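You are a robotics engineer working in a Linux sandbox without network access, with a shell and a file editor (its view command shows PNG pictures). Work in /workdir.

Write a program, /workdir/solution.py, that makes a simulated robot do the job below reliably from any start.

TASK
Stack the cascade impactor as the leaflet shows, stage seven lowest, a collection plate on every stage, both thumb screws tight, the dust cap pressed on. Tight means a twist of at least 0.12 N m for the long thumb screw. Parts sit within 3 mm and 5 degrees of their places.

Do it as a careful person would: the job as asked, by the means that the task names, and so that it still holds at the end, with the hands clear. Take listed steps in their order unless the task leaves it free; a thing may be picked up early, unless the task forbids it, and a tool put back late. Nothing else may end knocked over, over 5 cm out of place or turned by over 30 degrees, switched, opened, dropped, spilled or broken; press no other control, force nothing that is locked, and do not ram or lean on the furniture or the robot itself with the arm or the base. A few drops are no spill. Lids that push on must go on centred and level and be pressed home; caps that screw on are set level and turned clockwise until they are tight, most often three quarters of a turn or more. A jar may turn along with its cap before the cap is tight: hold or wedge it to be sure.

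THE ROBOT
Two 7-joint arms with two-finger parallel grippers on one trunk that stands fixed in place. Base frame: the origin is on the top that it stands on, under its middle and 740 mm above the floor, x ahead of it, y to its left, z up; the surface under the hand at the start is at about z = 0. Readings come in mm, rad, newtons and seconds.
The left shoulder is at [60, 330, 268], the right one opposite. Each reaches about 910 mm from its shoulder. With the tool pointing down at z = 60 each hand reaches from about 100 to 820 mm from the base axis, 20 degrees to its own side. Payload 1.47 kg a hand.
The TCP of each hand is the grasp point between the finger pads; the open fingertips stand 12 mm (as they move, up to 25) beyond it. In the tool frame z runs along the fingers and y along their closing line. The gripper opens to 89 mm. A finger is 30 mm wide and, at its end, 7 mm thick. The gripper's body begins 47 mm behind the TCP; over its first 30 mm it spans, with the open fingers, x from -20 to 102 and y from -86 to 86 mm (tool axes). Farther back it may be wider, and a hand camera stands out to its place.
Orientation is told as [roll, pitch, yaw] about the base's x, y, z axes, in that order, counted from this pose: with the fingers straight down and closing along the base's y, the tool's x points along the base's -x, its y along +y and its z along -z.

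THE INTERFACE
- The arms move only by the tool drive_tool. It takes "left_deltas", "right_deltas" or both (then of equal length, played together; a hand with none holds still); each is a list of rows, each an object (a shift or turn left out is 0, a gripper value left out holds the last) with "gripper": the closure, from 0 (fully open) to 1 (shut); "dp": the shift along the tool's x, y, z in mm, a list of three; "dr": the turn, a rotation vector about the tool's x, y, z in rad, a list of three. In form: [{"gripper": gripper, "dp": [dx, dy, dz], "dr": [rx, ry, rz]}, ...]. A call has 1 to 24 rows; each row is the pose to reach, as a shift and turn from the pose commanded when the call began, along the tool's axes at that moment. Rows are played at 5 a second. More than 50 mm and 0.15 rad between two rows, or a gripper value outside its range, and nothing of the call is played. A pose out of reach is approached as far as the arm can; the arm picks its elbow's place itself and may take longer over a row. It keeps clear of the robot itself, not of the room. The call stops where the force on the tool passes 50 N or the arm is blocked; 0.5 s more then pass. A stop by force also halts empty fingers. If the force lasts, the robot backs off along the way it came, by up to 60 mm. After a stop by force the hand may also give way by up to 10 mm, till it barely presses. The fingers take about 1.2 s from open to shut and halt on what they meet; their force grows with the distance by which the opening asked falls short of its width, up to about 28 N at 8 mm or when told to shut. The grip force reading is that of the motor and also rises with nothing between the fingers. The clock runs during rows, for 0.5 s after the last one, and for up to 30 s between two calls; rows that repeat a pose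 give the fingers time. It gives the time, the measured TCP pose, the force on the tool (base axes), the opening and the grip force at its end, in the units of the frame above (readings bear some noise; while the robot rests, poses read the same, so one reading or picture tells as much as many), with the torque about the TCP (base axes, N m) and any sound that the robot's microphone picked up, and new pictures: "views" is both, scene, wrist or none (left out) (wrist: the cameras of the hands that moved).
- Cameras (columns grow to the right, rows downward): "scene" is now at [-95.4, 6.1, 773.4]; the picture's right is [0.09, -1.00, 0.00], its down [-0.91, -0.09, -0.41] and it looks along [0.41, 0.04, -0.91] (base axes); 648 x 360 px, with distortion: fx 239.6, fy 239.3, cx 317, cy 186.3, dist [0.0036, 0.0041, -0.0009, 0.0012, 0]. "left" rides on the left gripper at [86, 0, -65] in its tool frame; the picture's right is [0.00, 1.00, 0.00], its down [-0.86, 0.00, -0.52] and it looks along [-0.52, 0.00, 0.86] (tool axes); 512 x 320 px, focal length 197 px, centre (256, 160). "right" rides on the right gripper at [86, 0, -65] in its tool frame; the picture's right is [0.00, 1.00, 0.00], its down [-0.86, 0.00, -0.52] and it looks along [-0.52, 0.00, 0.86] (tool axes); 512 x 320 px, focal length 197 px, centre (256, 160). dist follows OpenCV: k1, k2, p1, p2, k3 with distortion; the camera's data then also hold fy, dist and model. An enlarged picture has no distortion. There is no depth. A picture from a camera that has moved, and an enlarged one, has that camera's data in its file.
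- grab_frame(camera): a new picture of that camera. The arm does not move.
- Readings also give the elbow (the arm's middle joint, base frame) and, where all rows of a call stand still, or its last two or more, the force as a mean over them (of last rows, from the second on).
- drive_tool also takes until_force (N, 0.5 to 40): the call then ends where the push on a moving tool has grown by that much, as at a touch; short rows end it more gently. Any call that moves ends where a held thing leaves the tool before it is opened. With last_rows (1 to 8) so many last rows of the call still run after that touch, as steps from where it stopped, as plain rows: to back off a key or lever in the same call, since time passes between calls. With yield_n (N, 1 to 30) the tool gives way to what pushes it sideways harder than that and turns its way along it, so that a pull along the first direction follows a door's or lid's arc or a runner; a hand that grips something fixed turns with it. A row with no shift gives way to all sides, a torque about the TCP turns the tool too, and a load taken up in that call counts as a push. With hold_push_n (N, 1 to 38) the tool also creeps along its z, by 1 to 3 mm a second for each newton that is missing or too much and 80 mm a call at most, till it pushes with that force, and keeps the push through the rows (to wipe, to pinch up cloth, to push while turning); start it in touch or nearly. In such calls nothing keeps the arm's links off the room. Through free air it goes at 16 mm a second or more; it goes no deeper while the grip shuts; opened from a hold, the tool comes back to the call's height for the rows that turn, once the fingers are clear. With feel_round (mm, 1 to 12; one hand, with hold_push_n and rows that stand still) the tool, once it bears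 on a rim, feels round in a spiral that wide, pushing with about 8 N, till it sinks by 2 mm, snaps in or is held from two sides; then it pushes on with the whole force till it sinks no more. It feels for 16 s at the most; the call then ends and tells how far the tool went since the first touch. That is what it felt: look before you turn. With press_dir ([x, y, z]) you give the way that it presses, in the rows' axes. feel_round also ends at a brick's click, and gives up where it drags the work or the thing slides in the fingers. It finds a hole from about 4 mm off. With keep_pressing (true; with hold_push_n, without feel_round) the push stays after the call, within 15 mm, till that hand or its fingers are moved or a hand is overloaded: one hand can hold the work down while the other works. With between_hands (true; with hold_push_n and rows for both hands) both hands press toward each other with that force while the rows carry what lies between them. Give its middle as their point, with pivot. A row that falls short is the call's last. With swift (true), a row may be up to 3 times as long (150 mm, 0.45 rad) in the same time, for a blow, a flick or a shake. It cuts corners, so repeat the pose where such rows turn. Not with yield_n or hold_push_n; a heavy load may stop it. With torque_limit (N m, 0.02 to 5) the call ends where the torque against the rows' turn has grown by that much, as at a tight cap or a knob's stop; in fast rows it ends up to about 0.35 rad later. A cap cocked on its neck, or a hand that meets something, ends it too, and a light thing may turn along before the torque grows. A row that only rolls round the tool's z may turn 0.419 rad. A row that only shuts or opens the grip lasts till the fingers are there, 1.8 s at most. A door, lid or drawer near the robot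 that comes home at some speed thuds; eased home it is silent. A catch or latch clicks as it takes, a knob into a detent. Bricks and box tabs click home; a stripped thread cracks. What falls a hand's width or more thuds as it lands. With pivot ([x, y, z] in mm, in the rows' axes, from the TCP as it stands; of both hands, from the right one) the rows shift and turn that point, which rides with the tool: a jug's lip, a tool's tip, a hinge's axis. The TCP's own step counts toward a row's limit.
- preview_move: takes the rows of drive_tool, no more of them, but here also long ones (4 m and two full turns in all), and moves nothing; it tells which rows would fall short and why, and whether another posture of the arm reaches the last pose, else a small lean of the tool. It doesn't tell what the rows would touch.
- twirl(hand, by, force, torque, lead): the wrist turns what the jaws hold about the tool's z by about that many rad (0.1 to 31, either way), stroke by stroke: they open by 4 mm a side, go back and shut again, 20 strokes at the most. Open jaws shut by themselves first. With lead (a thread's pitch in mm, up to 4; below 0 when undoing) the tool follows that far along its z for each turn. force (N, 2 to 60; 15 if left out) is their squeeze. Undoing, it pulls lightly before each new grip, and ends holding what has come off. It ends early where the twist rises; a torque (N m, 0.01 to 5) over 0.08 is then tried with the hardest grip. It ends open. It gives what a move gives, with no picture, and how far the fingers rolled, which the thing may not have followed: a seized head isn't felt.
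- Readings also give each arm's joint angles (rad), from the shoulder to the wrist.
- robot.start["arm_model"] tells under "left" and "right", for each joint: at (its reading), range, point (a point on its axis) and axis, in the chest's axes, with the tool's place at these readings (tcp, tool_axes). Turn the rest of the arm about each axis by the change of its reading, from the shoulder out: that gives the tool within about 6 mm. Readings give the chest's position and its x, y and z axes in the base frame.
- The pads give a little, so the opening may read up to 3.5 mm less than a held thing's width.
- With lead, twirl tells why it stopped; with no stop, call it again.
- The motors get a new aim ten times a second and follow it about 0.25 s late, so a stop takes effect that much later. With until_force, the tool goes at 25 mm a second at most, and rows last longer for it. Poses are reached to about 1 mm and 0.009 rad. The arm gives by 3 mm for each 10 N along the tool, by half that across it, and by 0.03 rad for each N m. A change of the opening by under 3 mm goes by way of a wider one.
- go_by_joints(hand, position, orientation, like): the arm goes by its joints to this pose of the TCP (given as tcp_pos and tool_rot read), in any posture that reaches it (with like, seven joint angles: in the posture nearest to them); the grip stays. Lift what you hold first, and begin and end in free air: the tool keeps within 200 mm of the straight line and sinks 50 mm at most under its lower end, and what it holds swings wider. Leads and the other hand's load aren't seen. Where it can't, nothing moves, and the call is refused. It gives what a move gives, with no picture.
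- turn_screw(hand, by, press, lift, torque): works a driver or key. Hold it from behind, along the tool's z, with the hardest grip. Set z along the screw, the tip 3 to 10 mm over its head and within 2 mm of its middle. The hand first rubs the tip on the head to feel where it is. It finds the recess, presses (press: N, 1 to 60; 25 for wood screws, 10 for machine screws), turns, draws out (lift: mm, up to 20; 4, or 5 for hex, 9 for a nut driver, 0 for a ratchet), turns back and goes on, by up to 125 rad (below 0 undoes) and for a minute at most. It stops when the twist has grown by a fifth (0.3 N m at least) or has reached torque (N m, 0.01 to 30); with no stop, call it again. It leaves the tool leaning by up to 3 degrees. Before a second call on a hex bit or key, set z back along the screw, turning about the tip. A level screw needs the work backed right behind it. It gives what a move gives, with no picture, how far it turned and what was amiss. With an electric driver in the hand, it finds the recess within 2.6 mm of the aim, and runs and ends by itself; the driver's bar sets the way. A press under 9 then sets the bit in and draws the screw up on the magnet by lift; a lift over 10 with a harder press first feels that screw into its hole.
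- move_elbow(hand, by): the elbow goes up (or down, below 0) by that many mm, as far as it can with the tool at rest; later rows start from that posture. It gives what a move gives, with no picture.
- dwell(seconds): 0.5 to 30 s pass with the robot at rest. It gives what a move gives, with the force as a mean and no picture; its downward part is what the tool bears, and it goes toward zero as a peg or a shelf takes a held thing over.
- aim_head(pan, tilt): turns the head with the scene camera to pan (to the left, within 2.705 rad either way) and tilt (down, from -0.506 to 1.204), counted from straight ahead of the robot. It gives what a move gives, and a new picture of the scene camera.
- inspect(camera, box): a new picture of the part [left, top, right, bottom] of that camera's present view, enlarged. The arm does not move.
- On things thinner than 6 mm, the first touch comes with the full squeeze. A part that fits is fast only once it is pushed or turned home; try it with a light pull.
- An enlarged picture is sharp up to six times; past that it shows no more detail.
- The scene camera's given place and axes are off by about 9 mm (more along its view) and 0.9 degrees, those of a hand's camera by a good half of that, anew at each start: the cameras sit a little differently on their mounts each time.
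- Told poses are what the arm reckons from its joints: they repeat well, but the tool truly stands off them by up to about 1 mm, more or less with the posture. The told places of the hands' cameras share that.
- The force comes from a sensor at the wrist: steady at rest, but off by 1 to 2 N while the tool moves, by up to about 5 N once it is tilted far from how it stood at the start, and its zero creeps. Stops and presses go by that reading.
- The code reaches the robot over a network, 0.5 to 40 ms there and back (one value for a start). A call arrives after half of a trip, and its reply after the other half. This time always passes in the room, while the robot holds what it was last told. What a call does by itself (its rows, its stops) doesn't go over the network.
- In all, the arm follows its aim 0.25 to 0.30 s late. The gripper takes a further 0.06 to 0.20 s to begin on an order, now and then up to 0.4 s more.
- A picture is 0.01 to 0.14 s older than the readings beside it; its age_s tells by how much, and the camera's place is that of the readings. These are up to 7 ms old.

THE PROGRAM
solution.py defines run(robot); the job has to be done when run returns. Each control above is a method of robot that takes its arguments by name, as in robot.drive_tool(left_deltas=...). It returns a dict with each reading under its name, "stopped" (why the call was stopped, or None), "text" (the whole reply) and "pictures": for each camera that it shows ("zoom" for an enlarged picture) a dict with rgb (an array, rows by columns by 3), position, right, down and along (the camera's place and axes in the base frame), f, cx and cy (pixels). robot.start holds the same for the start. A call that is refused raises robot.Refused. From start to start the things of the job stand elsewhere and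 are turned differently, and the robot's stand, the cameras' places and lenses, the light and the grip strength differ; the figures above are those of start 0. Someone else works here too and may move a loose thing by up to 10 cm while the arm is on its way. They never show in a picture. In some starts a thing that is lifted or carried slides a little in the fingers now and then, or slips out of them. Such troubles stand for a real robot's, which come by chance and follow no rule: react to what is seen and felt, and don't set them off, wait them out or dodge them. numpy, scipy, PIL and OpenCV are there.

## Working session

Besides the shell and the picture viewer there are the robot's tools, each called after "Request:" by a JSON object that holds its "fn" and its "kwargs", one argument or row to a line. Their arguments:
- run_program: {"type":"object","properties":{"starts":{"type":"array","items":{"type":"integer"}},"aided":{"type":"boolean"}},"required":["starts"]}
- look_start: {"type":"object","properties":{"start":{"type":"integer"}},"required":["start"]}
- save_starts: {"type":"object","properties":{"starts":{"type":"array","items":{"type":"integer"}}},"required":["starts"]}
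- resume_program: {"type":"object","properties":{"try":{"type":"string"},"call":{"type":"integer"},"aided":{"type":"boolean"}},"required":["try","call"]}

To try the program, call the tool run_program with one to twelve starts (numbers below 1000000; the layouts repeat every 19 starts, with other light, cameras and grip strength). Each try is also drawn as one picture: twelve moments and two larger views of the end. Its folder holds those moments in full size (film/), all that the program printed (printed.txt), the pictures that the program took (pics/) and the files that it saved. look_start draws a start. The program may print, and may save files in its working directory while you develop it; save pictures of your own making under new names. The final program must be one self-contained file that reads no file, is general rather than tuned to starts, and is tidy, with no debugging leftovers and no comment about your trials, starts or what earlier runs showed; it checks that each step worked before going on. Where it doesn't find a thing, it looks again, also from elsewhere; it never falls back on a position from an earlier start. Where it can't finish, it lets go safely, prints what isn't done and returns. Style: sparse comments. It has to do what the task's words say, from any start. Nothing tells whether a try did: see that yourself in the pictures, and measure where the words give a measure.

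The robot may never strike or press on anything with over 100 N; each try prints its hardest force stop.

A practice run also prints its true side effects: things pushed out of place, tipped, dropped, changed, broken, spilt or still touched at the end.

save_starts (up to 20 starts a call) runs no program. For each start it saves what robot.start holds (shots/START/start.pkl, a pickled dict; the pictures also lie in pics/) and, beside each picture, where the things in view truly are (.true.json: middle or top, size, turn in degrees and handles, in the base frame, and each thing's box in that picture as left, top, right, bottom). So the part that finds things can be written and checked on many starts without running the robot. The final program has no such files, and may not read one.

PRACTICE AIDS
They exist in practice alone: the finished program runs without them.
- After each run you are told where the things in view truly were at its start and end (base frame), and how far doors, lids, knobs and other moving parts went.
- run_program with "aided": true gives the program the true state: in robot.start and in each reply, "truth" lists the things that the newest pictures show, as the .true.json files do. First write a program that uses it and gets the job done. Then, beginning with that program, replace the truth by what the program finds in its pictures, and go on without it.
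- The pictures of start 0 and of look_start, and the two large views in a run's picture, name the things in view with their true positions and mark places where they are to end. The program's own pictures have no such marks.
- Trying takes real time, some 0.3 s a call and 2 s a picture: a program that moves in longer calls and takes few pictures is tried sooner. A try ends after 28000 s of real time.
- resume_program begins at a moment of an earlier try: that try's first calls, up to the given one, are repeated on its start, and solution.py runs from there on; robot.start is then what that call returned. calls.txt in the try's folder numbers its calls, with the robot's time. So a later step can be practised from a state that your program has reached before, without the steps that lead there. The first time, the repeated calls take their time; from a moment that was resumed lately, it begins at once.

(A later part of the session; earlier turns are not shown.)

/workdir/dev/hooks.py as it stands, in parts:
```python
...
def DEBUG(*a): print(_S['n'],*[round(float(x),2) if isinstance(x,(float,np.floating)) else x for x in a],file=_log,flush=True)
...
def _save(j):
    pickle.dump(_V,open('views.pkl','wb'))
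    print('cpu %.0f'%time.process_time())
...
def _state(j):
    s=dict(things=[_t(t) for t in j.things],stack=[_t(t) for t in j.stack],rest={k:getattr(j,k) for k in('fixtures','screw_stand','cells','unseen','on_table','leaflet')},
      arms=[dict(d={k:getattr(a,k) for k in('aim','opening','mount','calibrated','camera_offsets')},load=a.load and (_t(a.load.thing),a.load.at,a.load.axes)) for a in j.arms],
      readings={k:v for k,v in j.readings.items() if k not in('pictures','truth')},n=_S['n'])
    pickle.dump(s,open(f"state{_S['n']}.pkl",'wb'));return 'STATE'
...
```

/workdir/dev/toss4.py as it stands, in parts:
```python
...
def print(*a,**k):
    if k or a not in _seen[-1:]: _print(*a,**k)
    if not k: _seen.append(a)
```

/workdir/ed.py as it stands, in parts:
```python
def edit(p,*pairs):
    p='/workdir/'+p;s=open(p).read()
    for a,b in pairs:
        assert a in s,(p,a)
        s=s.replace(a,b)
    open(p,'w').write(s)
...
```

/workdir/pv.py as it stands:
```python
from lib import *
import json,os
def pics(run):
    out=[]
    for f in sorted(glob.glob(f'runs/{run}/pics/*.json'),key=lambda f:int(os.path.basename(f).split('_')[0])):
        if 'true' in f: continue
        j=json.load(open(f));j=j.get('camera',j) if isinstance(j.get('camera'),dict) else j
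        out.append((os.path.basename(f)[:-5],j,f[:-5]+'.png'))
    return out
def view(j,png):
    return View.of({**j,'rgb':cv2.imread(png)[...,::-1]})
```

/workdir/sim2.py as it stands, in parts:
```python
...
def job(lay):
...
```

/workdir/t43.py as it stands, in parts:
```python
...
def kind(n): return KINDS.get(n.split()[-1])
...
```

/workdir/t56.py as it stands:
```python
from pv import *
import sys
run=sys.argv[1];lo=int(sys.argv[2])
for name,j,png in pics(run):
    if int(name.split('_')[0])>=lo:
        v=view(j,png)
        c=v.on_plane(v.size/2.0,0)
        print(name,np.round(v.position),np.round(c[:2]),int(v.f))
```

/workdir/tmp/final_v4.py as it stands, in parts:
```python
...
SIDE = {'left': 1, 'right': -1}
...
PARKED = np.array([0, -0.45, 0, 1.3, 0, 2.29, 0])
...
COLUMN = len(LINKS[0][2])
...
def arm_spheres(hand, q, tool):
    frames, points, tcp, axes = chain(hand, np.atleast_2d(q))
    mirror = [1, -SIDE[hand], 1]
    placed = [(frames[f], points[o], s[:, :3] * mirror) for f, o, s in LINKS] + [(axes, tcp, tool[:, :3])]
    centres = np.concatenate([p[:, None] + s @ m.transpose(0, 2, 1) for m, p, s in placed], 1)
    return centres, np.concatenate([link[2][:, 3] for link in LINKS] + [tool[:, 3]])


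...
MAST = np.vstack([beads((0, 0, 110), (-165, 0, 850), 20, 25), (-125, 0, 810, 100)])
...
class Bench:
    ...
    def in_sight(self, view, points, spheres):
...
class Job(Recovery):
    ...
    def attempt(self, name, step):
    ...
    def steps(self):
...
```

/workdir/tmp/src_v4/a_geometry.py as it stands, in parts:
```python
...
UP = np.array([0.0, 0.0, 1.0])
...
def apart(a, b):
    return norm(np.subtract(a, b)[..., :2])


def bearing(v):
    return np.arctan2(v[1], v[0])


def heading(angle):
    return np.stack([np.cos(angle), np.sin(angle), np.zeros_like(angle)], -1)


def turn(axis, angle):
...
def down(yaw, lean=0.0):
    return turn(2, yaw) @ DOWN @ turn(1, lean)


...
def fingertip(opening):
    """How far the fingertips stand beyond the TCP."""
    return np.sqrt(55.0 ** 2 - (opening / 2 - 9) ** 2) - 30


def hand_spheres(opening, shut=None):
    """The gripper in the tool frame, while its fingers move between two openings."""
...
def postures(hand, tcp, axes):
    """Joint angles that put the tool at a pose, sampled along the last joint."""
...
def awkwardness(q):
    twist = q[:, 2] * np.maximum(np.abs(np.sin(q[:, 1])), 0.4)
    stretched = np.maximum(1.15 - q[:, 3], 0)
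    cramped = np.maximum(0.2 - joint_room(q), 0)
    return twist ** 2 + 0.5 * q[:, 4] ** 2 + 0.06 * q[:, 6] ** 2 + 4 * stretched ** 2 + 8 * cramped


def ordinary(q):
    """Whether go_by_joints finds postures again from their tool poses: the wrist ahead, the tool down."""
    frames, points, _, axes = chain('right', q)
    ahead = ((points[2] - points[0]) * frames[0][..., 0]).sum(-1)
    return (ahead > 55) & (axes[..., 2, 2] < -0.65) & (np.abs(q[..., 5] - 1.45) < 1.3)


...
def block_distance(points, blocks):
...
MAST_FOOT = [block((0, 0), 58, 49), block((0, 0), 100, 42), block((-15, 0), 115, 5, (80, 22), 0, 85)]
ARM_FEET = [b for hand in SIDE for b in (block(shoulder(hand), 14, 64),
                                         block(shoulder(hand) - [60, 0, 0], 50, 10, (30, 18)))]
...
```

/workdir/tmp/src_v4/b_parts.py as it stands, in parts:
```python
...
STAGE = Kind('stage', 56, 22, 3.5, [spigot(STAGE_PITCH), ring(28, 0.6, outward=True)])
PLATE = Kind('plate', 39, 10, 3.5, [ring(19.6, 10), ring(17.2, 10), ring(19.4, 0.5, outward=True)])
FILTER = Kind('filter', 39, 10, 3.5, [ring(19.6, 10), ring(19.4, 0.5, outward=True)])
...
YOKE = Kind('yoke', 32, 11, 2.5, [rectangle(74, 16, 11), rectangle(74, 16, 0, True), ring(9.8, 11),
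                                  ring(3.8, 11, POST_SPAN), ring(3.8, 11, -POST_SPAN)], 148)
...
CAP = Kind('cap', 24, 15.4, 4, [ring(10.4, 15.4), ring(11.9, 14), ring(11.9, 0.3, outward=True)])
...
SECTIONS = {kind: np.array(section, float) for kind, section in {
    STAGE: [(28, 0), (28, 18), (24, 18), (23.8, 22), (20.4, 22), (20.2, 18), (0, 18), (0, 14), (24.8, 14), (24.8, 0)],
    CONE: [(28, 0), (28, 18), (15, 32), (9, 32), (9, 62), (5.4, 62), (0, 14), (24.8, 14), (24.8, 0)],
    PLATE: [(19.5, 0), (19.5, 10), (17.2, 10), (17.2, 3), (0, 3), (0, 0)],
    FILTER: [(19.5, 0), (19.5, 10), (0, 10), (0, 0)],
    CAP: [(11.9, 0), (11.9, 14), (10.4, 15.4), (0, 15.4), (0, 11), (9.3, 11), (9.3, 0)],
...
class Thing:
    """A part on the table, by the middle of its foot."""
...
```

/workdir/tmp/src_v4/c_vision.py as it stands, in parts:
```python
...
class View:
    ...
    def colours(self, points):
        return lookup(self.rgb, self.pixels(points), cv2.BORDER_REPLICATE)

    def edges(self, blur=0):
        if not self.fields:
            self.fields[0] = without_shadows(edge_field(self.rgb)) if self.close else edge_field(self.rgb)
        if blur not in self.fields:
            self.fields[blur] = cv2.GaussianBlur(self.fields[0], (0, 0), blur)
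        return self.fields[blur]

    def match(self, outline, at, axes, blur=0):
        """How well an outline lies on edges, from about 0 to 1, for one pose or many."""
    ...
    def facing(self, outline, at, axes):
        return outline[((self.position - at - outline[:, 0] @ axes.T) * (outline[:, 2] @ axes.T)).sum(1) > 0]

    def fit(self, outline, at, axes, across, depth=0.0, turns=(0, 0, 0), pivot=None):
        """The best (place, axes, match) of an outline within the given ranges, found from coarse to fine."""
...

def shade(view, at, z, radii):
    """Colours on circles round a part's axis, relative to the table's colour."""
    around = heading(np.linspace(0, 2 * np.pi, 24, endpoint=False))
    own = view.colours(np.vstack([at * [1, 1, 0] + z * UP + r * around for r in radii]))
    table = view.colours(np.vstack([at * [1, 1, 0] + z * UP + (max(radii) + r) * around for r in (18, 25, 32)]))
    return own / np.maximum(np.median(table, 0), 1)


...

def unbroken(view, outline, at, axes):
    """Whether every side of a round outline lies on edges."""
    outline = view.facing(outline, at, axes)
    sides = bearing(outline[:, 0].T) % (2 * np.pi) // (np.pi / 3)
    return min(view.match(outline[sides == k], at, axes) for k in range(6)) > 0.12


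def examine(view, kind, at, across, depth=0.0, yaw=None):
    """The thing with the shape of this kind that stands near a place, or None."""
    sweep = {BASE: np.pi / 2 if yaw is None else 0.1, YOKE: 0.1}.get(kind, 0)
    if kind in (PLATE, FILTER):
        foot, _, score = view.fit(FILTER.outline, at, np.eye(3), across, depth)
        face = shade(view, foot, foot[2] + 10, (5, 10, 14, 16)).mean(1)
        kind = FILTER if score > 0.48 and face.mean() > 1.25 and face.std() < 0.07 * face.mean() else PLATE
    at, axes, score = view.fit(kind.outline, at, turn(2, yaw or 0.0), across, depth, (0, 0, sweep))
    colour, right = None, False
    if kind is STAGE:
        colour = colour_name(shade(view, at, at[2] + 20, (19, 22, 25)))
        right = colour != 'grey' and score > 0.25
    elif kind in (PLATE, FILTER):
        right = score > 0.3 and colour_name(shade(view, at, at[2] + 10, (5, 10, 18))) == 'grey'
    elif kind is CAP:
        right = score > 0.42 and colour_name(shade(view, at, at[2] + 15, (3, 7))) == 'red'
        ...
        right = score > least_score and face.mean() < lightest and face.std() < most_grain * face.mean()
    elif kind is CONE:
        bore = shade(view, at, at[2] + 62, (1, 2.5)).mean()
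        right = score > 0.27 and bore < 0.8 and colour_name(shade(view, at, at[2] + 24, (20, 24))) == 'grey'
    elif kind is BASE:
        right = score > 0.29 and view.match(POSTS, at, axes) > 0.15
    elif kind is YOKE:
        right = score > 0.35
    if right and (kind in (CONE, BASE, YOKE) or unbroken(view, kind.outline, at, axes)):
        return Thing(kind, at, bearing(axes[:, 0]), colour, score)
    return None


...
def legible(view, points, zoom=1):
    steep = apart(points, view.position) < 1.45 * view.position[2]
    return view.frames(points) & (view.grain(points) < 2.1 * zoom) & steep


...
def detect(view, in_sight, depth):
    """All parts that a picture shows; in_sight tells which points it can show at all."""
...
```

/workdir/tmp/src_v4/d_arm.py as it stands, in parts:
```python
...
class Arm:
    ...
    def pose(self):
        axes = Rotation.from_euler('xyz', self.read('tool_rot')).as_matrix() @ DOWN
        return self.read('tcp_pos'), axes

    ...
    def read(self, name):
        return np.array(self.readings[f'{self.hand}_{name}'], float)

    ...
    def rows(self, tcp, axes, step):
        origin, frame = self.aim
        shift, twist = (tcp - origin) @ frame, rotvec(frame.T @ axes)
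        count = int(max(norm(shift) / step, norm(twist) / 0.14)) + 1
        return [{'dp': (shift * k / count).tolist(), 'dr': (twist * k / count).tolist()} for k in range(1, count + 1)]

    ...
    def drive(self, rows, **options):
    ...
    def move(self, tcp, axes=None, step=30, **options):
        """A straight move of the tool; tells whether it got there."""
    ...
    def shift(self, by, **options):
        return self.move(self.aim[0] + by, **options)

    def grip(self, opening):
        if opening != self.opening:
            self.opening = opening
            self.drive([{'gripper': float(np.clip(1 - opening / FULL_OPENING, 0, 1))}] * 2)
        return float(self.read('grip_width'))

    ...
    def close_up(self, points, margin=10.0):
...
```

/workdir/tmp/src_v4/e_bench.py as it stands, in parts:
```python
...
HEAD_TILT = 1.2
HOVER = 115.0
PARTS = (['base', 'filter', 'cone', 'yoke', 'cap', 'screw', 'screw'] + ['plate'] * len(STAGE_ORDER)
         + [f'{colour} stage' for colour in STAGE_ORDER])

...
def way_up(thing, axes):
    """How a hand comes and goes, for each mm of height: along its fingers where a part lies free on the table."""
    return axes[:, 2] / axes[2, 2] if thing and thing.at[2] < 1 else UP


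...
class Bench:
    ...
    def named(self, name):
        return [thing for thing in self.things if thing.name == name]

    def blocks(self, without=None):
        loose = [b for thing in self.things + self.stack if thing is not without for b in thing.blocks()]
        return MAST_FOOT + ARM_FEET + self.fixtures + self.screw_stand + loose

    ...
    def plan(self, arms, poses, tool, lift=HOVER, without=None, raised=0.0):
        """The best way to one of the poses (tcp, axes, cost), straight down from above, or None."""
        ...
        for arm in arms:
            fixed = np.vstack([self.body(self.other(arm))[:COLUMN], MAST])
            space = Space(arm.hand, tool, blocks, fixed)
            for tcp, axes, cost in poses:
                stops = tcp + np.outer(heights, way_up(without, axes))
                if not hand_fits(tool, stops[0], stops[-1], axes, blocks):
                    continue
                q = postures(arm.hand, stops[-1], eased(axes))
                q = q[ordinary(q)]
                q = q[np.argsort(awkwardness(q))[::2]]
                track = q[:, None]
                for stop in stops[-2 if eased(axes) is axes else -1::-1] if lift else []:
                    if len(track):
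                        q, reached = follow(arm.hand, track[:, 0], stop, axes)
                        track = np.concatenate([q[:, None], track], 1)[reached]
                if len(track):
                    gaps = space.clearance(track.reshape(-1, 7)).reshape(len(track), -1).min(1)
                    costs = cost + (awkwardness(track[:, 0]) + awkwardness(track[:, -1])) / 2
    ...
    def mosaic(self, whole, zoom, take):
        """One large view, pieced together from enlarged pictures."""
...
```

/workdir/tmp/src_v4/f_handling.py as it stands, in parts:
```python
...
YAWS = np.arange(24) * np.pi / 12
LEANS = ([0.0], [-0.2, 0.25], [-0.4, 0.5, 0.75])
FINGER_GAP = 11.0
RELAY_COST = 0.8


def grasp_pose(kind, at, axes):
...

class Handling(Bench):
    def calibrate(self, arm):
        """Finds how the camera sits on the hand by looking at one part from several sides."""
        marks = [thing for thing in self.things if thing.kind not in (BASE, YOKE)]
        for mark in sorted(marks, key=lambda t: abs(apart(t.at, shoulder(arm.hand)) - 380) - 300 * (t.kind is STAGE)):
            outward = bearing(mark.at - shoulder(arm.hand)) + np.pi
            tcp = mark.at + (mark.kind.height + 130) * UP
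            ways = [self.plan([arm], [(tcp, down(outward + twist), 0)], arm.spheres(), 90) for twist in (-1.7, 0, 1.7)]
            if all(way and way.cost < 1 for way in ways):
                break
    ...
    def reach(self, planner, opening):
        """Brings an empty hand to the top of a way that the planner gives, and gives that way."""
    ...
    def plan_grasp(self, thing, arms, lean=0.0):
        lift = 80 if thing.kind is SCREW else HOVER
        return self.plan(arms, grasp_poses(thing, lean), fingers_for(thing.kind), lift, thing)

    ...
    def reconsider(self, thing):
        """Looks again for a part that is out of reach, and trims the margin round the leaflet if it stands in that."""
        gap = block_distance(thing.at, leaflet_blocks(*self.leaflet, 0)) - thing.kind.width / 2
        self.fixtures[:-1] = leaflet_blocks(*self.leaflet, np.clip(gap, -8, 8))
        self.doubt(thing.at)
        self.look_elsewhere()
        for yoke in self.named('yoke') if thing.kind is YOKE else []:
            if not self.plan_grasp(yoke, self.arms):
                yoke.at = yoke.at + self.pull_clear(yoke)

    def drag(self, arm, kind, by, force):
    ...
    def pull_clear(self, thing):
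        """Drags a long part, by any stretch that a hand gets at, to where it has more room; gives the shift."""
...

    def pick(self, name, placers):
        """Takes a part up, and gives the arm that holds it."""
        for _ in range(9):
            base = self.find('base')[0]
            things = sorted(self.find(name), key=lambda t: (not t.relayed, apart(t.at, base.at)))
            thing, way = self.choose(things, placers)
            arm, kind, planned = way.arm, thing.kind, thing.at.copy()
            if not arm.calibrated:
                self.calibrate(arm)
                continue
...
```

```bash
cd /workdir && export OMP_NUM_THREADS=1; cat > e80.py <<'E'
from ed import edit
edit('src/c_vision.py',
('''def unbroken(view, outline, at, axes):
    """Whether every side of a round outline lies on edges."""
    outline = view.facing(outline, at, axes)
    sides = bearing(outline[:, 0].T) % (2 * np.pi) // (np.pi / 3)
    return min(view.match(outline[sides == k], at, axes) for k in range(6)) > 0.12
''','''def exposed(kind, at):
    """The outline of a turned part without the stretch that lies under a foot of the robot."""
    clear = block_distance(at + kind.outline[:, 0] * [1, 1, 0], MAST_FOOT + ARM_FEET) > 2
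    return kind.outline[clear] if kind in SECTIONS and clear.mean() > 0.4 else kind.outline


def unbroken(view, outline, at, axes):
    """Whether every side of a round outline lies on edges."""
    outline = view.facing(outline, at, axes)
    sides = np.array_split(outline[np.argsort(bearing(outline[:, 0].T))], 6)
    return min(view.match(side, at, axes) for side in sides) > 0.12
'''))
edit('src/c_vision.py',
('''    sides = np.array_split(outline[np.argsort(bearing(outline[:, 0].T))], 6)
    return min(view.match(side, at, axes) for side in sides) > 0.12
''','''    sides = [outline[bearing(outline[:, 0].T) % (2 * np.pi) // (np.pi / 3) == k] for k in range(6)]
    return all(view.match(side, at, axes) > 0.12 for side in sides if len(side) > len(outline) / 20)
'''),
("foot, _, score = view.fit(FILTER.outline, at, np.eye(3), across, depth)","foot, _, score = view.fit(exposed(FILTER, at), at, np.eye(3), across, depth)"),
("at, axes, score = view.fit(kind.outline, at, turn(2, yaw or 0.0), across, depth, (0, 0, sweep))","at, axes, score = view.fit(exposed(kind, at), at, turn(2, yaw or 0.0), across, depth, (0, 0, sweep))"),
("unbroken(view, kind.outline, at, axes)):","unbroken(view, exposed(kind, at), at, axes)):"))
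E
python3 e80.py; cat > t76.py <<'E'
from pv import *
run=sys.argv[1];F=np.array([float(sys.argv[2]),float(sys.argv[3]),0]);lo,hi=int(sys.argv[4]),int(sys.argv[5])
L=pics(run)
for i,(n,j,p) in enumerate(L):
    k=int(n.split('_')[0])
    if k<lo or k>hi or n.endswith('zoom'): continue
    v=view(j,p);z=3 if n.endswith('scene') else 2
    if all(int(x[0].split('_')[0])==k+1+m and abs(x[1]['f']/v.f-z/1.06)<.1 for m,x in enumerate(L[i+1:i+1+z*z])):
        tiles=iter(L[i+1:i+10]);v=Bench.mosaic(None,v,z,lambda box:view(*next(tiles)[1:]))
    if not legible(v,F[None])[0]: continue
    foot,_,score=v.fit(exposed(FILTER,F),F,np.eye(3),8,5);face = shade(v, foot, foot[2] + 10, (5, 10, 14, 16)).mean(1)
    print(n,int(v.f),np.round(v.position),foot,'%.2f %.2f %.3f'%(score,face.mean(),face.std()/face.mean()),[(t.name,t.at,round(t.score,2)) for t in detect(v,lambda p:apart(p,F)<60,5) if apart(t.at,F)<70])
E
python3 t76.py 050_start277 134 323 80 480; tail -5 runs/045_start247/printed.txt | cut -c1-300; python3 t56.py 045_start247 0 | tail -3
```

```text
085_right 197 [229. 239. 251.] [129.7  322.59  -5.  ] 0.57 1.53 0.095 [('plate', array([132.61, 320.7 ,   0.  ]), 0.44)]
091_left 394 [379.   4. 394.] [134.55 323.39   5.  ] 0.57 1.67 0.077 [('plate', array([132.41, 327.3 ,   0.  ]), 0.44)]
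100_left 394 [-370.  179.  395.] [131.52 329.02   5.  ] 0.11 1.00 0.018 []
108_scene 737 [-100.   -0.  770.] [125.14 324.69   5.  ] 0.31 1.48 0.167 [('plate', array([123.5 , 323.13,   0.  ]), 0.43)]
121_left 394 [362. 204. 394.] [135.28 323.78   5.  ] 0.54 1.64 0.082 [('plate', array([132.52, 325.22,   0.  ]), 0.37)]
141_left 394 [476. 631. 395.] [127.77 313.76  -4.16] 0.40 1.53 0.132 []
204_right 394 [ 384. -120.  394.] [128.11 326.72  -5.  ] 0.33 1.70 0.195 [('filter', array([137.04, 311.6 ,   0.  ]), 0.53)]
256_left 394 [494. 607. 395.] [131.08 322.9    1.01] 0.68 1.57 0.105 [('plate', array([130.13, 322.16,   0.  ]), 0.46)]
290_left 394 [-370.  179.  395.] [132.43 321.02   1.2 ] 0.10 0.98 0.039 []
318_left 394 [440. 399. 395.] [135.42 321.46   5.  ] 0.63 1.58 0.093 [('plate', array([131.49, 320.51,   0.  ]), 0.41)]
333_scene 737 [-100.   -0.  770.] [128.08 328.54  -5.  ] 0.30 1.08 0.049 []
349_right 394 [323. 110. 394.] [132.82 320.67  -4.41] 0.56 1.66 0.081 [('plate', array([135.41, 318.24,   0.  ]), 0.43)]
362_left 394 [-369.  178.  395.] [132.44 331.75  -5.  ] 0.09 1.00 0.017 []
380_left 394 [436. 418. 394.] [133.27 325.58   3.57] 0.60 1.54 0.111 [('plate', array([130.49, 324.78,   0.  ]), 0.4)]
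386_left 394 [352. 753. 394.] [131.5  320.18   0.05] 0.71 1.51 0.111 [('plate', array([131.33, 319.92,   0.  ]), 0.47)]
403_right 394 [474. -26. 394.] [145.33 310.55   5.  ] 0.35 1.69 0.085 [('filter', array([141.56, 312.25,   0.  ]), 0.49)]
433_left 394 [307. 418. 395.] [133.92 325.98   5.  ] 0.55 1.51 0.102 [('plate', array([131.69, 324.83,   0.  ]), 0.36)]
460_left 394 [288.  98. 394.] [134.54 324.11   3.02] 0.60 1.63 0.083 [('plate', array([133.39, 325.79,   0.  ]), 0.41)]
plate: the fallen plate could not be taken up
plate: the fallen plate could not be taken up
plate: the fallen plate could not be taken up
plate: the right arm was stopped: stopped (right hand): the force on the tool passed its limit at 50 N (the readings are from after the stop); the commanded pose is now the measured one
Stopped: gave up after six attempts. Not done: plate, cone, yoke, screw, screwing in, screw, screwing in, tightening, tightening, cap, pressing the cap.
1028_zoom [274. 123. 239.] [311. 176.] 457
1031_zoom [360. 235. 239.] [314. 191.] 441
1034_zoom [260. 235. 330.] [306. 188.] 570
```

```bash
cd /workdir && export OMP_NUM_THREADS=1; cat > e81.py <<'E'
from ed import edit
edit('src/c_vision.py',
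('''def exposed(kind, at):
    """The outline of a turned part without the stretch that lies under a foot of the robot."""
    clear = block_distance(at + kind.outline[:, 0] * [1, 1, 0], MAST_FOOT + ARM_FEET) > 2
    return kind.outline[clear] if kind in SECTIONS and clear.mean() > 0.4 else kind.outline


''',''),
('''def shade(view, at, z, radii):
''','''def uncovered(points, margin):
    """Which points of a part lie under no foot of the robot; all, where too few would be left."""
    clear = block_distance(points * [1, 1, 0], MAST_FOOT + ARM_FEET) > margin
    return clear | (clear.mean() < 0.35)


def exposed(kind, at):
    return kind.outline[uncovered(at + kind.outline[:, 0], 2)] if kind in SECTIONS else kind.outline


def shade(view, at, z, radii):
'''),
('''    own = view.colours(np.vstack([at * [1, 1, 0] + z * UP + r * around for r in radii]))
''','''    own = np.vstack([at * [1, 1, 0] + z * UP + r * around for r in radii])
'''),
("    return own / np.maximum(np.median(table, 0), 1)","    return view.colours(own[uncovered(own, 7)]) / np.maximum(np.median(table, 0), 1)"))
edit('src/e_bench.py',
("                q = q[ordinary(q)]\n","                q = q[ordinary(q) & (awkwardness(q) < CONTORTED)]\n"),
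("HOVER = 115.0\n","HOVER = 115.0\nCONTORTED = 3.5\n"))
edit('src/f_handling.py',
('''        for yoke in self.named('yoke') if thing.kind is YOKE else []:
            if not self.plan_grasp(yoke, self.arms):
                yoke.at = yoke.at + self.pull_clear(yoke)
''','''        for same in self.named(thing.name)[:1]:
            if same.kind is YOKE and not self.plan_grasp(same, self.arms):
                same.at = same.at + self.pull_clear(same)
            elif same.kind in FLAT and not any(self.plan_grasp(same, self.arms, lean) for lean in sum(LEANS, [])):
                same.at, same.rough = self.rake_out(same), True
'''),
('''    def pick(self, name, placers):
''','''    def rake_out(self, thing):
        """Draws a part out of a nook with a fingertip on its top; gives its new place."""
        kind, strokes, tool = thing.kind, rakes(thing, self.blocks(thing)), hand_spheres(4)
        way = self.reach(partial(self.plan, self.arms, [stroke[:3] for stroke in strokes], tool, 60, thing), 50)
        arm, by = way.arm, next(by for tcp, _, _, by in strokes if tcp is way.tcp)
        self.failed_ways.append(way)
        seen = examine(arm.close_up(thing.at + kind.outline[:, 0], 25), kind, thing.at, 10) or thing
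        tcp, rise = way.tcp + seen.at - thing.at, way_up(thing, way.axes)
        DEBUG('rake', arm.hand, len(strokes), way.cost, by, thing.at, seen.name, seen.at, way.axes[2, 0], way.postures[0])
        arm.grip(4)
        if arm.move(tcp + 60 * rise, way.axes) and arm.move(tcp + 5 * rise, step=5, until_force=3):
            arm.move(tcp - 8 * UP, step=1, until_force=3)
            DEBUG('touched', arm.pose[0] - tcp, arm.read('force'))
            arm.drive(arm.rows(arm.aim[0] + by, way.axes, 3), hold_push_n=7, press_dir=(-UP @ way.axes).tolist())
            DEBUG('raked', arm.pose[0] - tcp, arm.read('force'))
        by = (arm.pose[0] - tcp) * [0.8, 0.8, 0]
        arm.shift(60 * rise, step=15)
        return seen.at + by

    def pick(self, name, placers):
'''),
('''class Handling(Bench):
''','''def rakes(thing, blocks):
    """The (tcp, axes, cost, shift) of strokes with which the corner of shut fingers draws a part to open table."""
    strokes = []
    for yaw in YAWS:
        way = heading(yaw)
        top = thing.at + min(thing.kind.width / 2 - 7, 15) * way + thing.kind.height * UP
        room = block_distance(thing.at + np.outer([0, 15, 30, 45], way) - 20 * UP, blocks)
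        if room[1:].min() > min(room[0], thing.kind.width / 2) + 5:
            for twist, lean in product((-0.6, 0, 0.6), (-0.4, 0.5, 0.75, 1.0)):
                axes = down(yaw + twist + np.pi * (lean < 0), lean)
                tcp = top - axes @ [-13 * np.sign(lean), 0, fingertip(4)]
                strokes.append((tcp, axes, abs(lean) + abs(twist) - min(room[-1], 50) / 10, 45 * way))
    return strokes


class Handling(Bench):
'''),
("RELAY_COST = 0.8\n","RELAY_COST = 0.8\nFLAT = (FILTER, PLATE, STAGE, CAP)\n"))
E
python3 e81.py; python3 t76.py 050_start277 134 323 80 390 | cut -c1-150; cat > t77.py <<'E'
import sim2,lib
from sim2 import *
j=job(11)
j.things=[t for t in j.things if t.kind is not FILTER]
for kind,p in ((FILTER,[134,323,0]),(PLATE,[40,35,0]),(PLATE,[-20,55,0]),(STAGE,[100,405,0]),(PLATE,[70,-255,0])):
    f=Thing(kind,p);j.things.append(f);t=time.time()
    g=[l for l in sum(LEANS,[]) if j.plan_grasp(f,j.arms,l)]
    s=rakes(f,j.blocks(f));w=j.plan(j.arms,[x[:3] for x in s],hand_spheres(4),60,f)
    print(kind.name,p,g,len(s),w and (w.arm.hand,round(w.cost,2),np.arcsin(w.axes[2,0]).round(2),next(by for tcp,_,_,by in s if tcp is w.tcp),w.postures[0],awkwardness(w.postures)),'%.1fs'%(time.time()-t))
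    j.things.pop()
E
python3 t77.py; cat dev/r253.py; sed -n 66,92p runs/050_start277/calls.txt | tr '\n' ';'; cat dev/hooks.py | head -40
```

```text
085_right 197 [229. 239. 251.] [129.7  322.59  -5.  ] 0.57 1.63 0.052 [('filter', array([131.57, 320.94,   0.  ]), 0.57)]
091_left 394 [379.   4. 394.] [134.55 323.39   5.  ] 0.57 1.73 0.047 [('filter', array([131.46, 327.61,   0.  ]), 0.58)]
100_left 394 [-370.  179.  395.] [131.52 329.02   5.  ] 0.11 0.99 0.019 []
108_scene 737 [-100.   -0.  770.] [125.14 324.69   5.  ] 0.31 1.48 0.167 [('plate', array([123.5 , 323.13,   0.  ]), 0.43)]
121_left 394 [362. 204. 394.] [135.28 323.78   5.  ] 0.54 1.69 0.060 [('filter', array([132.32, 325.28,   0.  ]), 0.54)]
141_left 394 [476. 631. 395.] [127.77 313.76  -4.16] 0.40 1.66 0.059 []
204_right 394 [ 384. -120.  394.] [128.11 326.72  -5.  ] 0.33 1.80 0.180 [('filter', array([137.04, 311.6 ,   0.  ]), 0.53)]
256_left 394 [494. 607. 395.] [131.08 322.9    1.01] 0.68 1.66 0.072 [('filter', array([130.18, 322.22,   0.  ]), 0.7)]
290_left 394 [-370.  179.  395.] [132.43 321.02   1.2 ] 0.10 0.97 0.043 []
318_left 394 [440. 399. 395.] [135.42 321.46   5.  ] 0.63 1.64 0.068 [('filter', array([131.47, 320.46,   0.  ]), 0.63)]
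333_scene 737 [-100.   -0.  770.] [128.08 328.54  -5.  ] 0.30 1.05 0.042 []
349_right 394 [323. 110. 394.] [132.82 320.67  -4.41] 0.56 1.73 0.057 [('filter', array([135.12, 318.34,   0.  ]), 0.55)]
362_left 394 [-369.  178.  395.] [132.44 331.75  -5.  ] 0.09 0.99 0.020 []
380_left 394 [436. 418. 394.] [133.27 325.58   3.57] 0.60 1.64 0.076 [('plate', array([130.49, 324.78,   0.  ]), 0.4)]
386_left 394 [352. 753. 394.] [131.5  320.18   0.05] 0.71 1.61 0.071 [('plate', array([131.33, 319.92,   0.  ]), 0.47)]
filter [134, 323, 0] [] 120 ('right', np.float64(-1.94), np.float64(1.0), array([ 43.47, -11.65,   0.  ]), array([ 0.9 ,  1.12,  0.39,  1.18,  0.67,  1.2 , -2.12]), array([0.62, 0.6 , 0.59, 0.64, 0.4 ])) 1.0s
plate [40, 35, 0] [] 120 ('right', np.float64(-1.18), np.float64(1.0), array([31.82, 31.82,  0.  ]), array([ 1.  ,  0.76,  0.35,  1.77,  0.25,  1.52, -2.68]), array([0.52, 0.51, 0.51, 0.5 , 0.47])) 0.2s
plate [-20, 55, 0] [] 60 ('right', np.float64(0.87), np.float64(1.0), array([22.5 , 38.97,  0.  ]), array([ 0.91,  0.68,  0.47,  1.99,  0.49,  1.25, -2.54]), array([0.59, 0.57, 0.55, 0.53, 0.46])) 0.2s
stage [100, 405, 0] [] 120 ('left', np.float64(-1.87), np.float64(1.0), array([11.65, 43.47,  0.  ]), array([ 0.74, -0.4 , -2.07,  2.66, -0.24,  1.33, -2.81]), array([1.19, 1.17, 1.19, 1.3 , 1.16])) 0.8s
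plate [70, -255, 0] [] 120 ('left', np.float64(-1.41), np.float64(1.0), array([22.5 , 38.97,  0.  ]), array([ 0.53,  0.89,  0.8 ,  1.93,  0.72,  0.64, -2.2 ]), array([0.94, 0.88, 0.83, 0.78, 0.5 ])) 0.8s
def run(robot):
    pic=dict(position=np.zeros(3),right=[1.,0,0],down=[0,1.,0],along=[0,0,1.],f=197.0,cx=256,cy=160,rgb=np.zeros((320,512,3),np.uint8))
    robot.start.update({'pictures':{'left':pic,'right':pic}});_S['n']=560
    j=Job(robot)
    try:
        b=np.array([336,-307,0.]);j.things=[Thing(BASE,b,2.24)];j.things[0].relayed=True
        j.stack=[Thing(FILTER,b+36*UP)]
        for k,c in enumerate(STAGE_ORDER): j.stack+=[Thing(STAGE,b+(34+18*k)*UP,colour=c),Thing(PLATE,b+(54+18*k)*UP)]
        R=j.arms[1];fell=R.pose[0]*[1,1,0];DEBUG('at',R.pose[0],R.joints,j.arms[0].joints)
        R.opening=0;R.grip(60);R.shift((400-R.pose[0][2])*UP)
        j.look_elsewhere=lambda:None;j.survey();del j.look_elsewhere
        DEBUG('things',[(t.name,t.at) for t in j.things])
        j.plan=lambda arms,*a,**k:Bench.plan(j,[x for x in arms if x is R],*a,**k)
        j.prepare();DEBUG(_state(j))
        first=[np.array([280,-200,18.])];j.search=lambda:j.look_round(first.pop()) if first else Job.search(j)
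        j.fallen,j.fell_at=Thing(CONE,fell),fell
        for name,step in j.steps()[16:17]: j.attempt(name,step)
        print('DONE')
    except Exception: print(traceback.format_exc()[-700:])
    _save(j)
66 68.8 s drive_tool;67 70.2 s drive_tool;68 72.8 s drive_tool;69 74.5 s drive_tool;70 76.3 s drive_tool;71 77.9 s drive_tool;72 83.8 s go_by_joints;73 83.8 s preview_move;74 83.8 s grab_frame;75 89.8 s inspect;76 93.3 s go_by_joints;77 95.1 s go_by_joints;78 95.2 s grab_frame;79 95.2 s inspect;80 95.3 s inspect;81 95.3 s inspect;82 95.4 s inspect;83 101.6 s go_by_joints;84 103.7 s go_by_joints;85 105.3 s go_by_joints;86 105.3 s grab_frame;87 105.4 s inspect;88 105.4 s inspect;89 105.5 s inspect;90 105.5 s inspect;91 112.9 s go_by_joints;92 114.2 s go_by_joints;import pickle,time,traceback,sys
np.set_printoptions(precision=2,suppress=True,linewidth=400,legacy='1.25')
_log=open('debug.txt','w');_V=[];_S={'n':0,'truth':None}
def DEBUG(*a): print(_S['n'],*[round(float(x),2) if isinstance(x,(float,np.floating)) else x for x in a],file=_log,flush=True)
_call=Arm.call
def _c(self,control,**a):
    try: r=_call(self,control,**a)
    except Blocked as e:
        DEBUG('REFUSED',self.hand,str(e)[:90],self.joints,np.array(a.get('like',0)));raise
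    except Dropped as e:
        _S['n']+=1;DEBUG('DROPPED',control,self.hand,e,self.pose[0]);raise
    _S['n']+=1
    x=[l for l in r['text'].split('\n') if l and not l.startswith(('left_','right_','chest','head','time','truth')) and 'joints allow' not in l and 'f, cx and cy' not in l and 'every row is in reach' not in l]
    if x and control!='grab_frame': DEBUG('   *',control,self.hand,' | '.join(x)[:400])
    if r.get('truth') and control=='grab_frame': _S['truth']=list(r['truth'])
    if r.get('truth') and control=='inspect' and _S['truth'] is not None: _S['truth']=_S['truth']+[t for t in r['truth'] if not any(u['name']==t['name'] and u['centre']==t['centre'] for u in _S['truth'])]
    return r
Arm.call=_c
_pic=Arm.picture
def _p(self,box=None):
    v=_pic(self,box);f=sys._getframe(1)
    if f.f_code.co_name=='close_up': f=f.f_back
    _V.append(dict(n=_S['n'],tag=f.f_code.co_name,hand=self.hand,position=v.position,axes=v.axes,f=v.f,centre=v.centre,tool=v.tool,offset=self.camera_offsets[-1],truth=_S['truth'] if box is None else None,
        load=self.load and (self.load.thing.name,self.load.at,self.load.axes),png=cv2.imencode('.png',v.rgb.astype(np.uint8))[1]))
    return v
Arm.picture=_p
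def _save(j):
    pickle.dump(_V,open('views.pkl','wb'))
    print('cpu %.0f'%time.process_time())
_K={k.name:k for k in (BASE,STAGE,PLATE,FILTER,CONE,YOKE,SCREW,CAP)}
def _t(t): return {**t.__dict__,'kind':t.kind.name}
def _u(d):
    t=Thing(_K[d['kind']],d['at']);t.__dict__.update({**d,'kind':t.kind});return t
def _state(j):
    s=dict(things=[_t(t) for t in j.things],stack=[_t(t) for t in j.stack],rest={k:getattr(j,k) for k in('fixtures','screw_stand','cells','unseen','on_table','leaflet')},
      arms=[dict(d={k:getattr(a,k) for k in('aim','opening','mount','calibrated','camera_offsets')},load=a.load and (_t(a.load.thing),a.load.at,a.load.axes)) for a in j.arms],
      readings={k:v for k,v in j.readings.items() if k not in('pictures','truth')},n=_S['n'])
    pickle.dump(s,open(f"state{_S['n']}.pkl",'wb'));return 'STATE'
def _restore(robot,s):
    pic=dict(position=np.zeros(3),right=[1.,0,0],down=[0,1.,0],along=[0,0,1.],f=197.0,cx=256,cy=160,rgb=np.zeros((320,512,3),np.uint8))
```

```bash
cd /workdir && export OMP_NUM_THREADS=1; cat > e82.py <<'E'
from ed import edit
edit('src/c_vision.py',
('''    """Which points of a part lie under no foot of the robot; all, where too few would be left."""
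    clear = block_distance(points * [1, 1, 0], MAST_FOOT + ARM_FEET) > margin
    return clear | (clear.mean() < 0.35)
''','''    """Which points of a part lie clear of the robot's feet, or else farthest out from under them."""
    gaps = block_distance(points * [1, 1, 0], MAST_FOOT + ARM_FEET)
    return gaps >= min(margin, np.percentile(gaps, 60))
'''),("uncovered(own, 7)","uncovered(own, 12)"))
E
python3 e82.py; python3 t76.py 050_start277 134 323 80 390 | cut -c1-150; grep -n aim_head runs/050_start277/calls.txt | head -3
cat > dev/r277.py <<'E'
def run(robot):
    pic=dict(position=np.zeros(3),right=[1.,0,0],down=[0,1.,0],along=[0,0,1.],f=197.0,cx=256,cy=160,rgb=np.zeros((320,512,3),np.uint8))
    robot.start.update({'pictures':{h:robot.grab_frame(camera=h)['pictures'][h] for h in SIDE}});_S['n']=95
    j=Job(robot);globals()['ATTEMPTS']=3
    try:
        for name,step in j.steps()[:2]: j.attempt(name,step);DEBUG(_state(j))
        print('DONE')
    except Exception: print(traceback.format_exc()[-700:])
    _save(j)
E
python3 build.py dev/hooks.py dev/r277.py
cat > t78.py <<'E'
from pv import *
import importlib.util as u
sp=u.spec_from_file_location('old','tmp/final_v4.py');old=u.module_from_spec(sp);sp.loader.exec_module(old)
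FE=MAST_FOOT+ARM_FEET;cols=np.vstack([arm_spheres(h,PARKED,hand_spheres(50))[0][0][:COLUMN] for h in SIDE]);cols=np.vstack([np.c_[cols,np.full(len(cols),48.)],MAST])
class B: fixtures=[]
n=0
for s in range(266,277):
    L=pics(f'050_start{s}')
    for i,(name,j,p) in enumerate(L):
        k=int(name.split('_')[0])
        if k==0 or name.endswith('zoom'): continue
        v=view(j,p);z=3 if name.endswith('scene') else 2
        if len(L)>i+9 and all(int(x[0].split('_')[0])==k+1+m and abs(x[1]['f']/v.f-z/1.06)<.1 for m,x in enumerate(L[i+1:i+1+z*z])):
            tiles=iter(L[i+1:i+10]);v=Bench.mosaic(None,v,z,lambda box:view(*next(tiles)[1:]))
        f=lambda p:(block_distance(p*[1,1,0],FE)<45)&Bench.in_sight(B,v,p,cols) if len(p) else np.zeros(0,bool)
        a,b=[[(t.name,tuple(t.at[:2].round().tolist()),round(t.score,2)) for t in d(v,f,25 if z==3 else 5)] for d in (old.detect,detect)];n+=1
        if sorted(x[0] for x in a)!=sorted(x[0] for x in b): print(s,name,a,b,flush=True)
print(n,'views')
E
nohup python3 t78.py > tmp/t78.txt 2>&1 &
sed -n '100,130p' sim2.py; cat sim.py | tail -5; nohup sh -c 'for l in 0 1 2 3 4 5 6 7 8 9 10 11 12 13 14 15 16 17 18; do python3 sim.py $l; done' > tmp/sim_v5.txt 2>&1 &
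```

```text
085_right 197 [229. 239. 251.] [129.7  322.59  -5.  ] 0.57 1.64 0.052 [('filter', array([131.57, 320.94,   0.  ]), 0.57)]
091_left 394 [379.   4. 394.] [134.55 323.39   5.  ] 0.57 1.76 0.035 [('filter', array([131.46, 327.61,   0.  ]), 0.58)]
100_left 394 [-370.  179.  395.] [131.52 329.02   5.  ] 0.11 0.99 0.018 []
108_scene 737 [-100.   -0.  770.] [125.14 324.69   5.  ] 0.31 1.51 0.214 [('filter', array([123.25, 323.08,   0.  ]), 0.7)]
121_left 394 [362. 204. 394.] [135.28 323.78   5.  ] 0.54 1.72 0.040 [('filter', array([132.32, 325.28,   0.  ]), 0.54)]
141_left 394 [476. 631. 395.] [127.77 313.76  -4.16] 0.40 1.68 0.048 []
204_right 394 [ 384. -120.  394.] [128.11 326.72  -5.  ] 0.33 1.80 0.184 [('filter', array([137.04, 311.6 ,   0.  ]), 0.53)]
256_left 394 [494. 607. 395.] [131.08 322.9    1.01] 0.68 1.69 0.058 [('filter', array([130.18, 322.22,   0.  ]), 0.7)]
290_left 394 [-370.  179.  395.] [132.43 321.02   1.2 ] 0.10 0.97 0.044 []
318_left 394 [440. 399. 395.] [135.42 321.46   5.  ] 0.63 1.68 0.047 [('filter', array([131.47, 320.46,   0.  ]), 0.63)]
333_scene 737 [-100.   -0.  770.] [128.08 328.54  -5.  ] 0.30 1.05 0.043 []
349_right 394 [323. 110. 394.] [132.82 320.67  -4.41] 0.56 1.75 0.047 [('filter', array([135.12, 318.34,   0.  ]), 0.55)]
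362_left 394 [-369.  178.  395.] [132.44 331.75  -5.  ] 0.09 0.99 0.019 []
380_left 394 [436. 418. 394.] [133.27 325.58   3.57] 0.60 1.66 0.064 [('filter', array([130.47, 324.7 ,   0.  ]), 0.61)]
386_left 394 [352. 753. 394.] [131.5  320.18   0.05] 0.71 1.64 0.057 [('filter', array([131.41, 320.14,   0.  ]), 0.71)]
5:5 11.3 s aim_head
93:93 115.2 s aim_head
296:296 452.4 s aim_head
2532 lines
def one(lay):
    j=job(lay);t0=time.time();txt=[]
    try:
        for name,step in j.steps():
            OUT.clear()
            if VERB: print(name)
            try: j.attempt(name,step)
            finally:
                if len(''.join(OUT))>1: txt.append(name[:3]+':'+','.join(OUT)[:170])
    except Trouble as e: txt.append('FAILED')
    except Exception: txt.append(traceback.format_exc()[-500:])
    print(lay,'wall %.0f'%j.call.__self__.robot.wall,'%.0fs'%(time.time()-t0),j.call.__self__.robot.calls,j.call.__self__.robot.pics,' '.join(txt),flush=True);return None
if __name__=='__main__':
    L=[int(x) for x in sys.argv[1:] if x!='-v'] or sorted(M)
    with Pool(2) as p: p.map(one,L,1)
    except Exception: txt.append(traceback.format_exc()[-500:])
    print(lay,'%.0fs'%(time.time()-t0),j.call.__self__.robot.calls,j.call.__self__.robot.pics,' '.join(txt),flush=True);return None
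if __name__=='__main__':
    L=[int(x) for x in sys.argv[1:] if x!='-v'] or sorted(M)
    with Pool(2) as p: p.map(one,L,1)
```

Request:
{"fn": "resume_program", "kwargs": {
  "try": "050_start277",
  "call": 92
}}

```text
start 277: the program ran to its end; ended at 390 s after 167 calls; force stops 0; side effects: none; picture: runs/051_start277/film.png
truly, at the start (base frame, mm): impactor base middle [322.0, 229.0, 38.0], turned -142.0 degrees; backup filter middle [134.0, 264.0, 5.0], turned 131.0 degrees; black jet stage middle [466.0, 532.0, 11.0], turned 74.0 degrees; collection plate middle [85.0, 149.0, 5.0], turned -168.0 degrees; purple jet stage middle [447.0, 420.0, 11.0], turned 39.0 degrees; collection plate middle [243.0, 297.0, 5.0], turned -28.0 degrees; blue jet stage middle [606.0, 255.0, 11.0], turned 163.0 degrees; collection plate middle [286.0, 56.0, 5.0], turned -122.0 degrees; green jet stage middle [474.0, 314.0, 11.0], turned -24.0 degrees; collection plate middle [356.0, -36.0, 5.0], turned -77.0 degrees; yellow jet stage middle [275.0, 391.0, 11.0], turned -127.0 degrees; collection plate middle [390.0, 36.0, 5.0], turned -94.0 degrees; orange jet stage middle [598.0, 491.0, 11.0], turned 7.0 degrees; collection plate middle [-48.0, 103.0, 5.0], turned -128.0 degrees; red jet stage middle [471.0, 121.0, 11.0], turned 117.0 degrees; collection plate middle [218.0, 100.0, 5.0], turned 22.0 degrees
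truly, at the end (base frame, mm): impactor base middle [322.0, 229.0, 38.0], turned -142.0 degrees; backup filter middle [134.0, 323.0, 5.0], turned 131.0 degrees; collection plate middle [85.0, 149.0, 5.0], turned -168.0 degrees; purple jet stage middle [447.0, 420.0, 11.0], turned 39.0 degrees; collection plate middle [243.0, 297.0, 5.0], turned -28.0 degrees; blue jet stage middle [606.0, 255.0, 11.0], turned 163.0 degrees; collection plate middle [286.0, 56.0, 5.0], turned -122.0 degrees; green jet stage middle [474.0, 314.0, 11.0], turned -24.0 degrees; collection plate middle [356.0, -36.0, 5.0], turned -77.0 degrees; yellow jet stage middle [275.0, 391.0, 11.0], turned -127.0 degrees; collection plate middle [390.0, 36.0, 5.0], turned -94.0 degrees; orange jet stage middle [598.0, 491.0, 11.0], turned 7.0 degrees; collection plate middle [-48.0, 103.0, 5.0], turned -128.0 degrees; collection plate middle [218.0, 100.0, 5.0], turned 22.0 degrees; inlet cone middle [545.0, 165.0, 31.0], turned 51.0 degrees; clamp yoke middle [412.0, 190.0, 6.0], turned -133.0 degrees
filter: no hand gets there
filter: no hand gets there
filter: no hand gets there
Traceback (most recent call last):
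  File "solution.py", line 2528, in run
    for name,step in j.steps()[:2]: j.attempt(name,step);DEBUG(_state(j))
                                    ~~~~~~~~~^^^^^^^^^^^
  File "solution.py", line 2434, in attempt
    raise Trouble(f'gave up after {ATTEMPTS} attempts')
<run_path>.Trouble: gave up after 3 attempts

cpu 66
```

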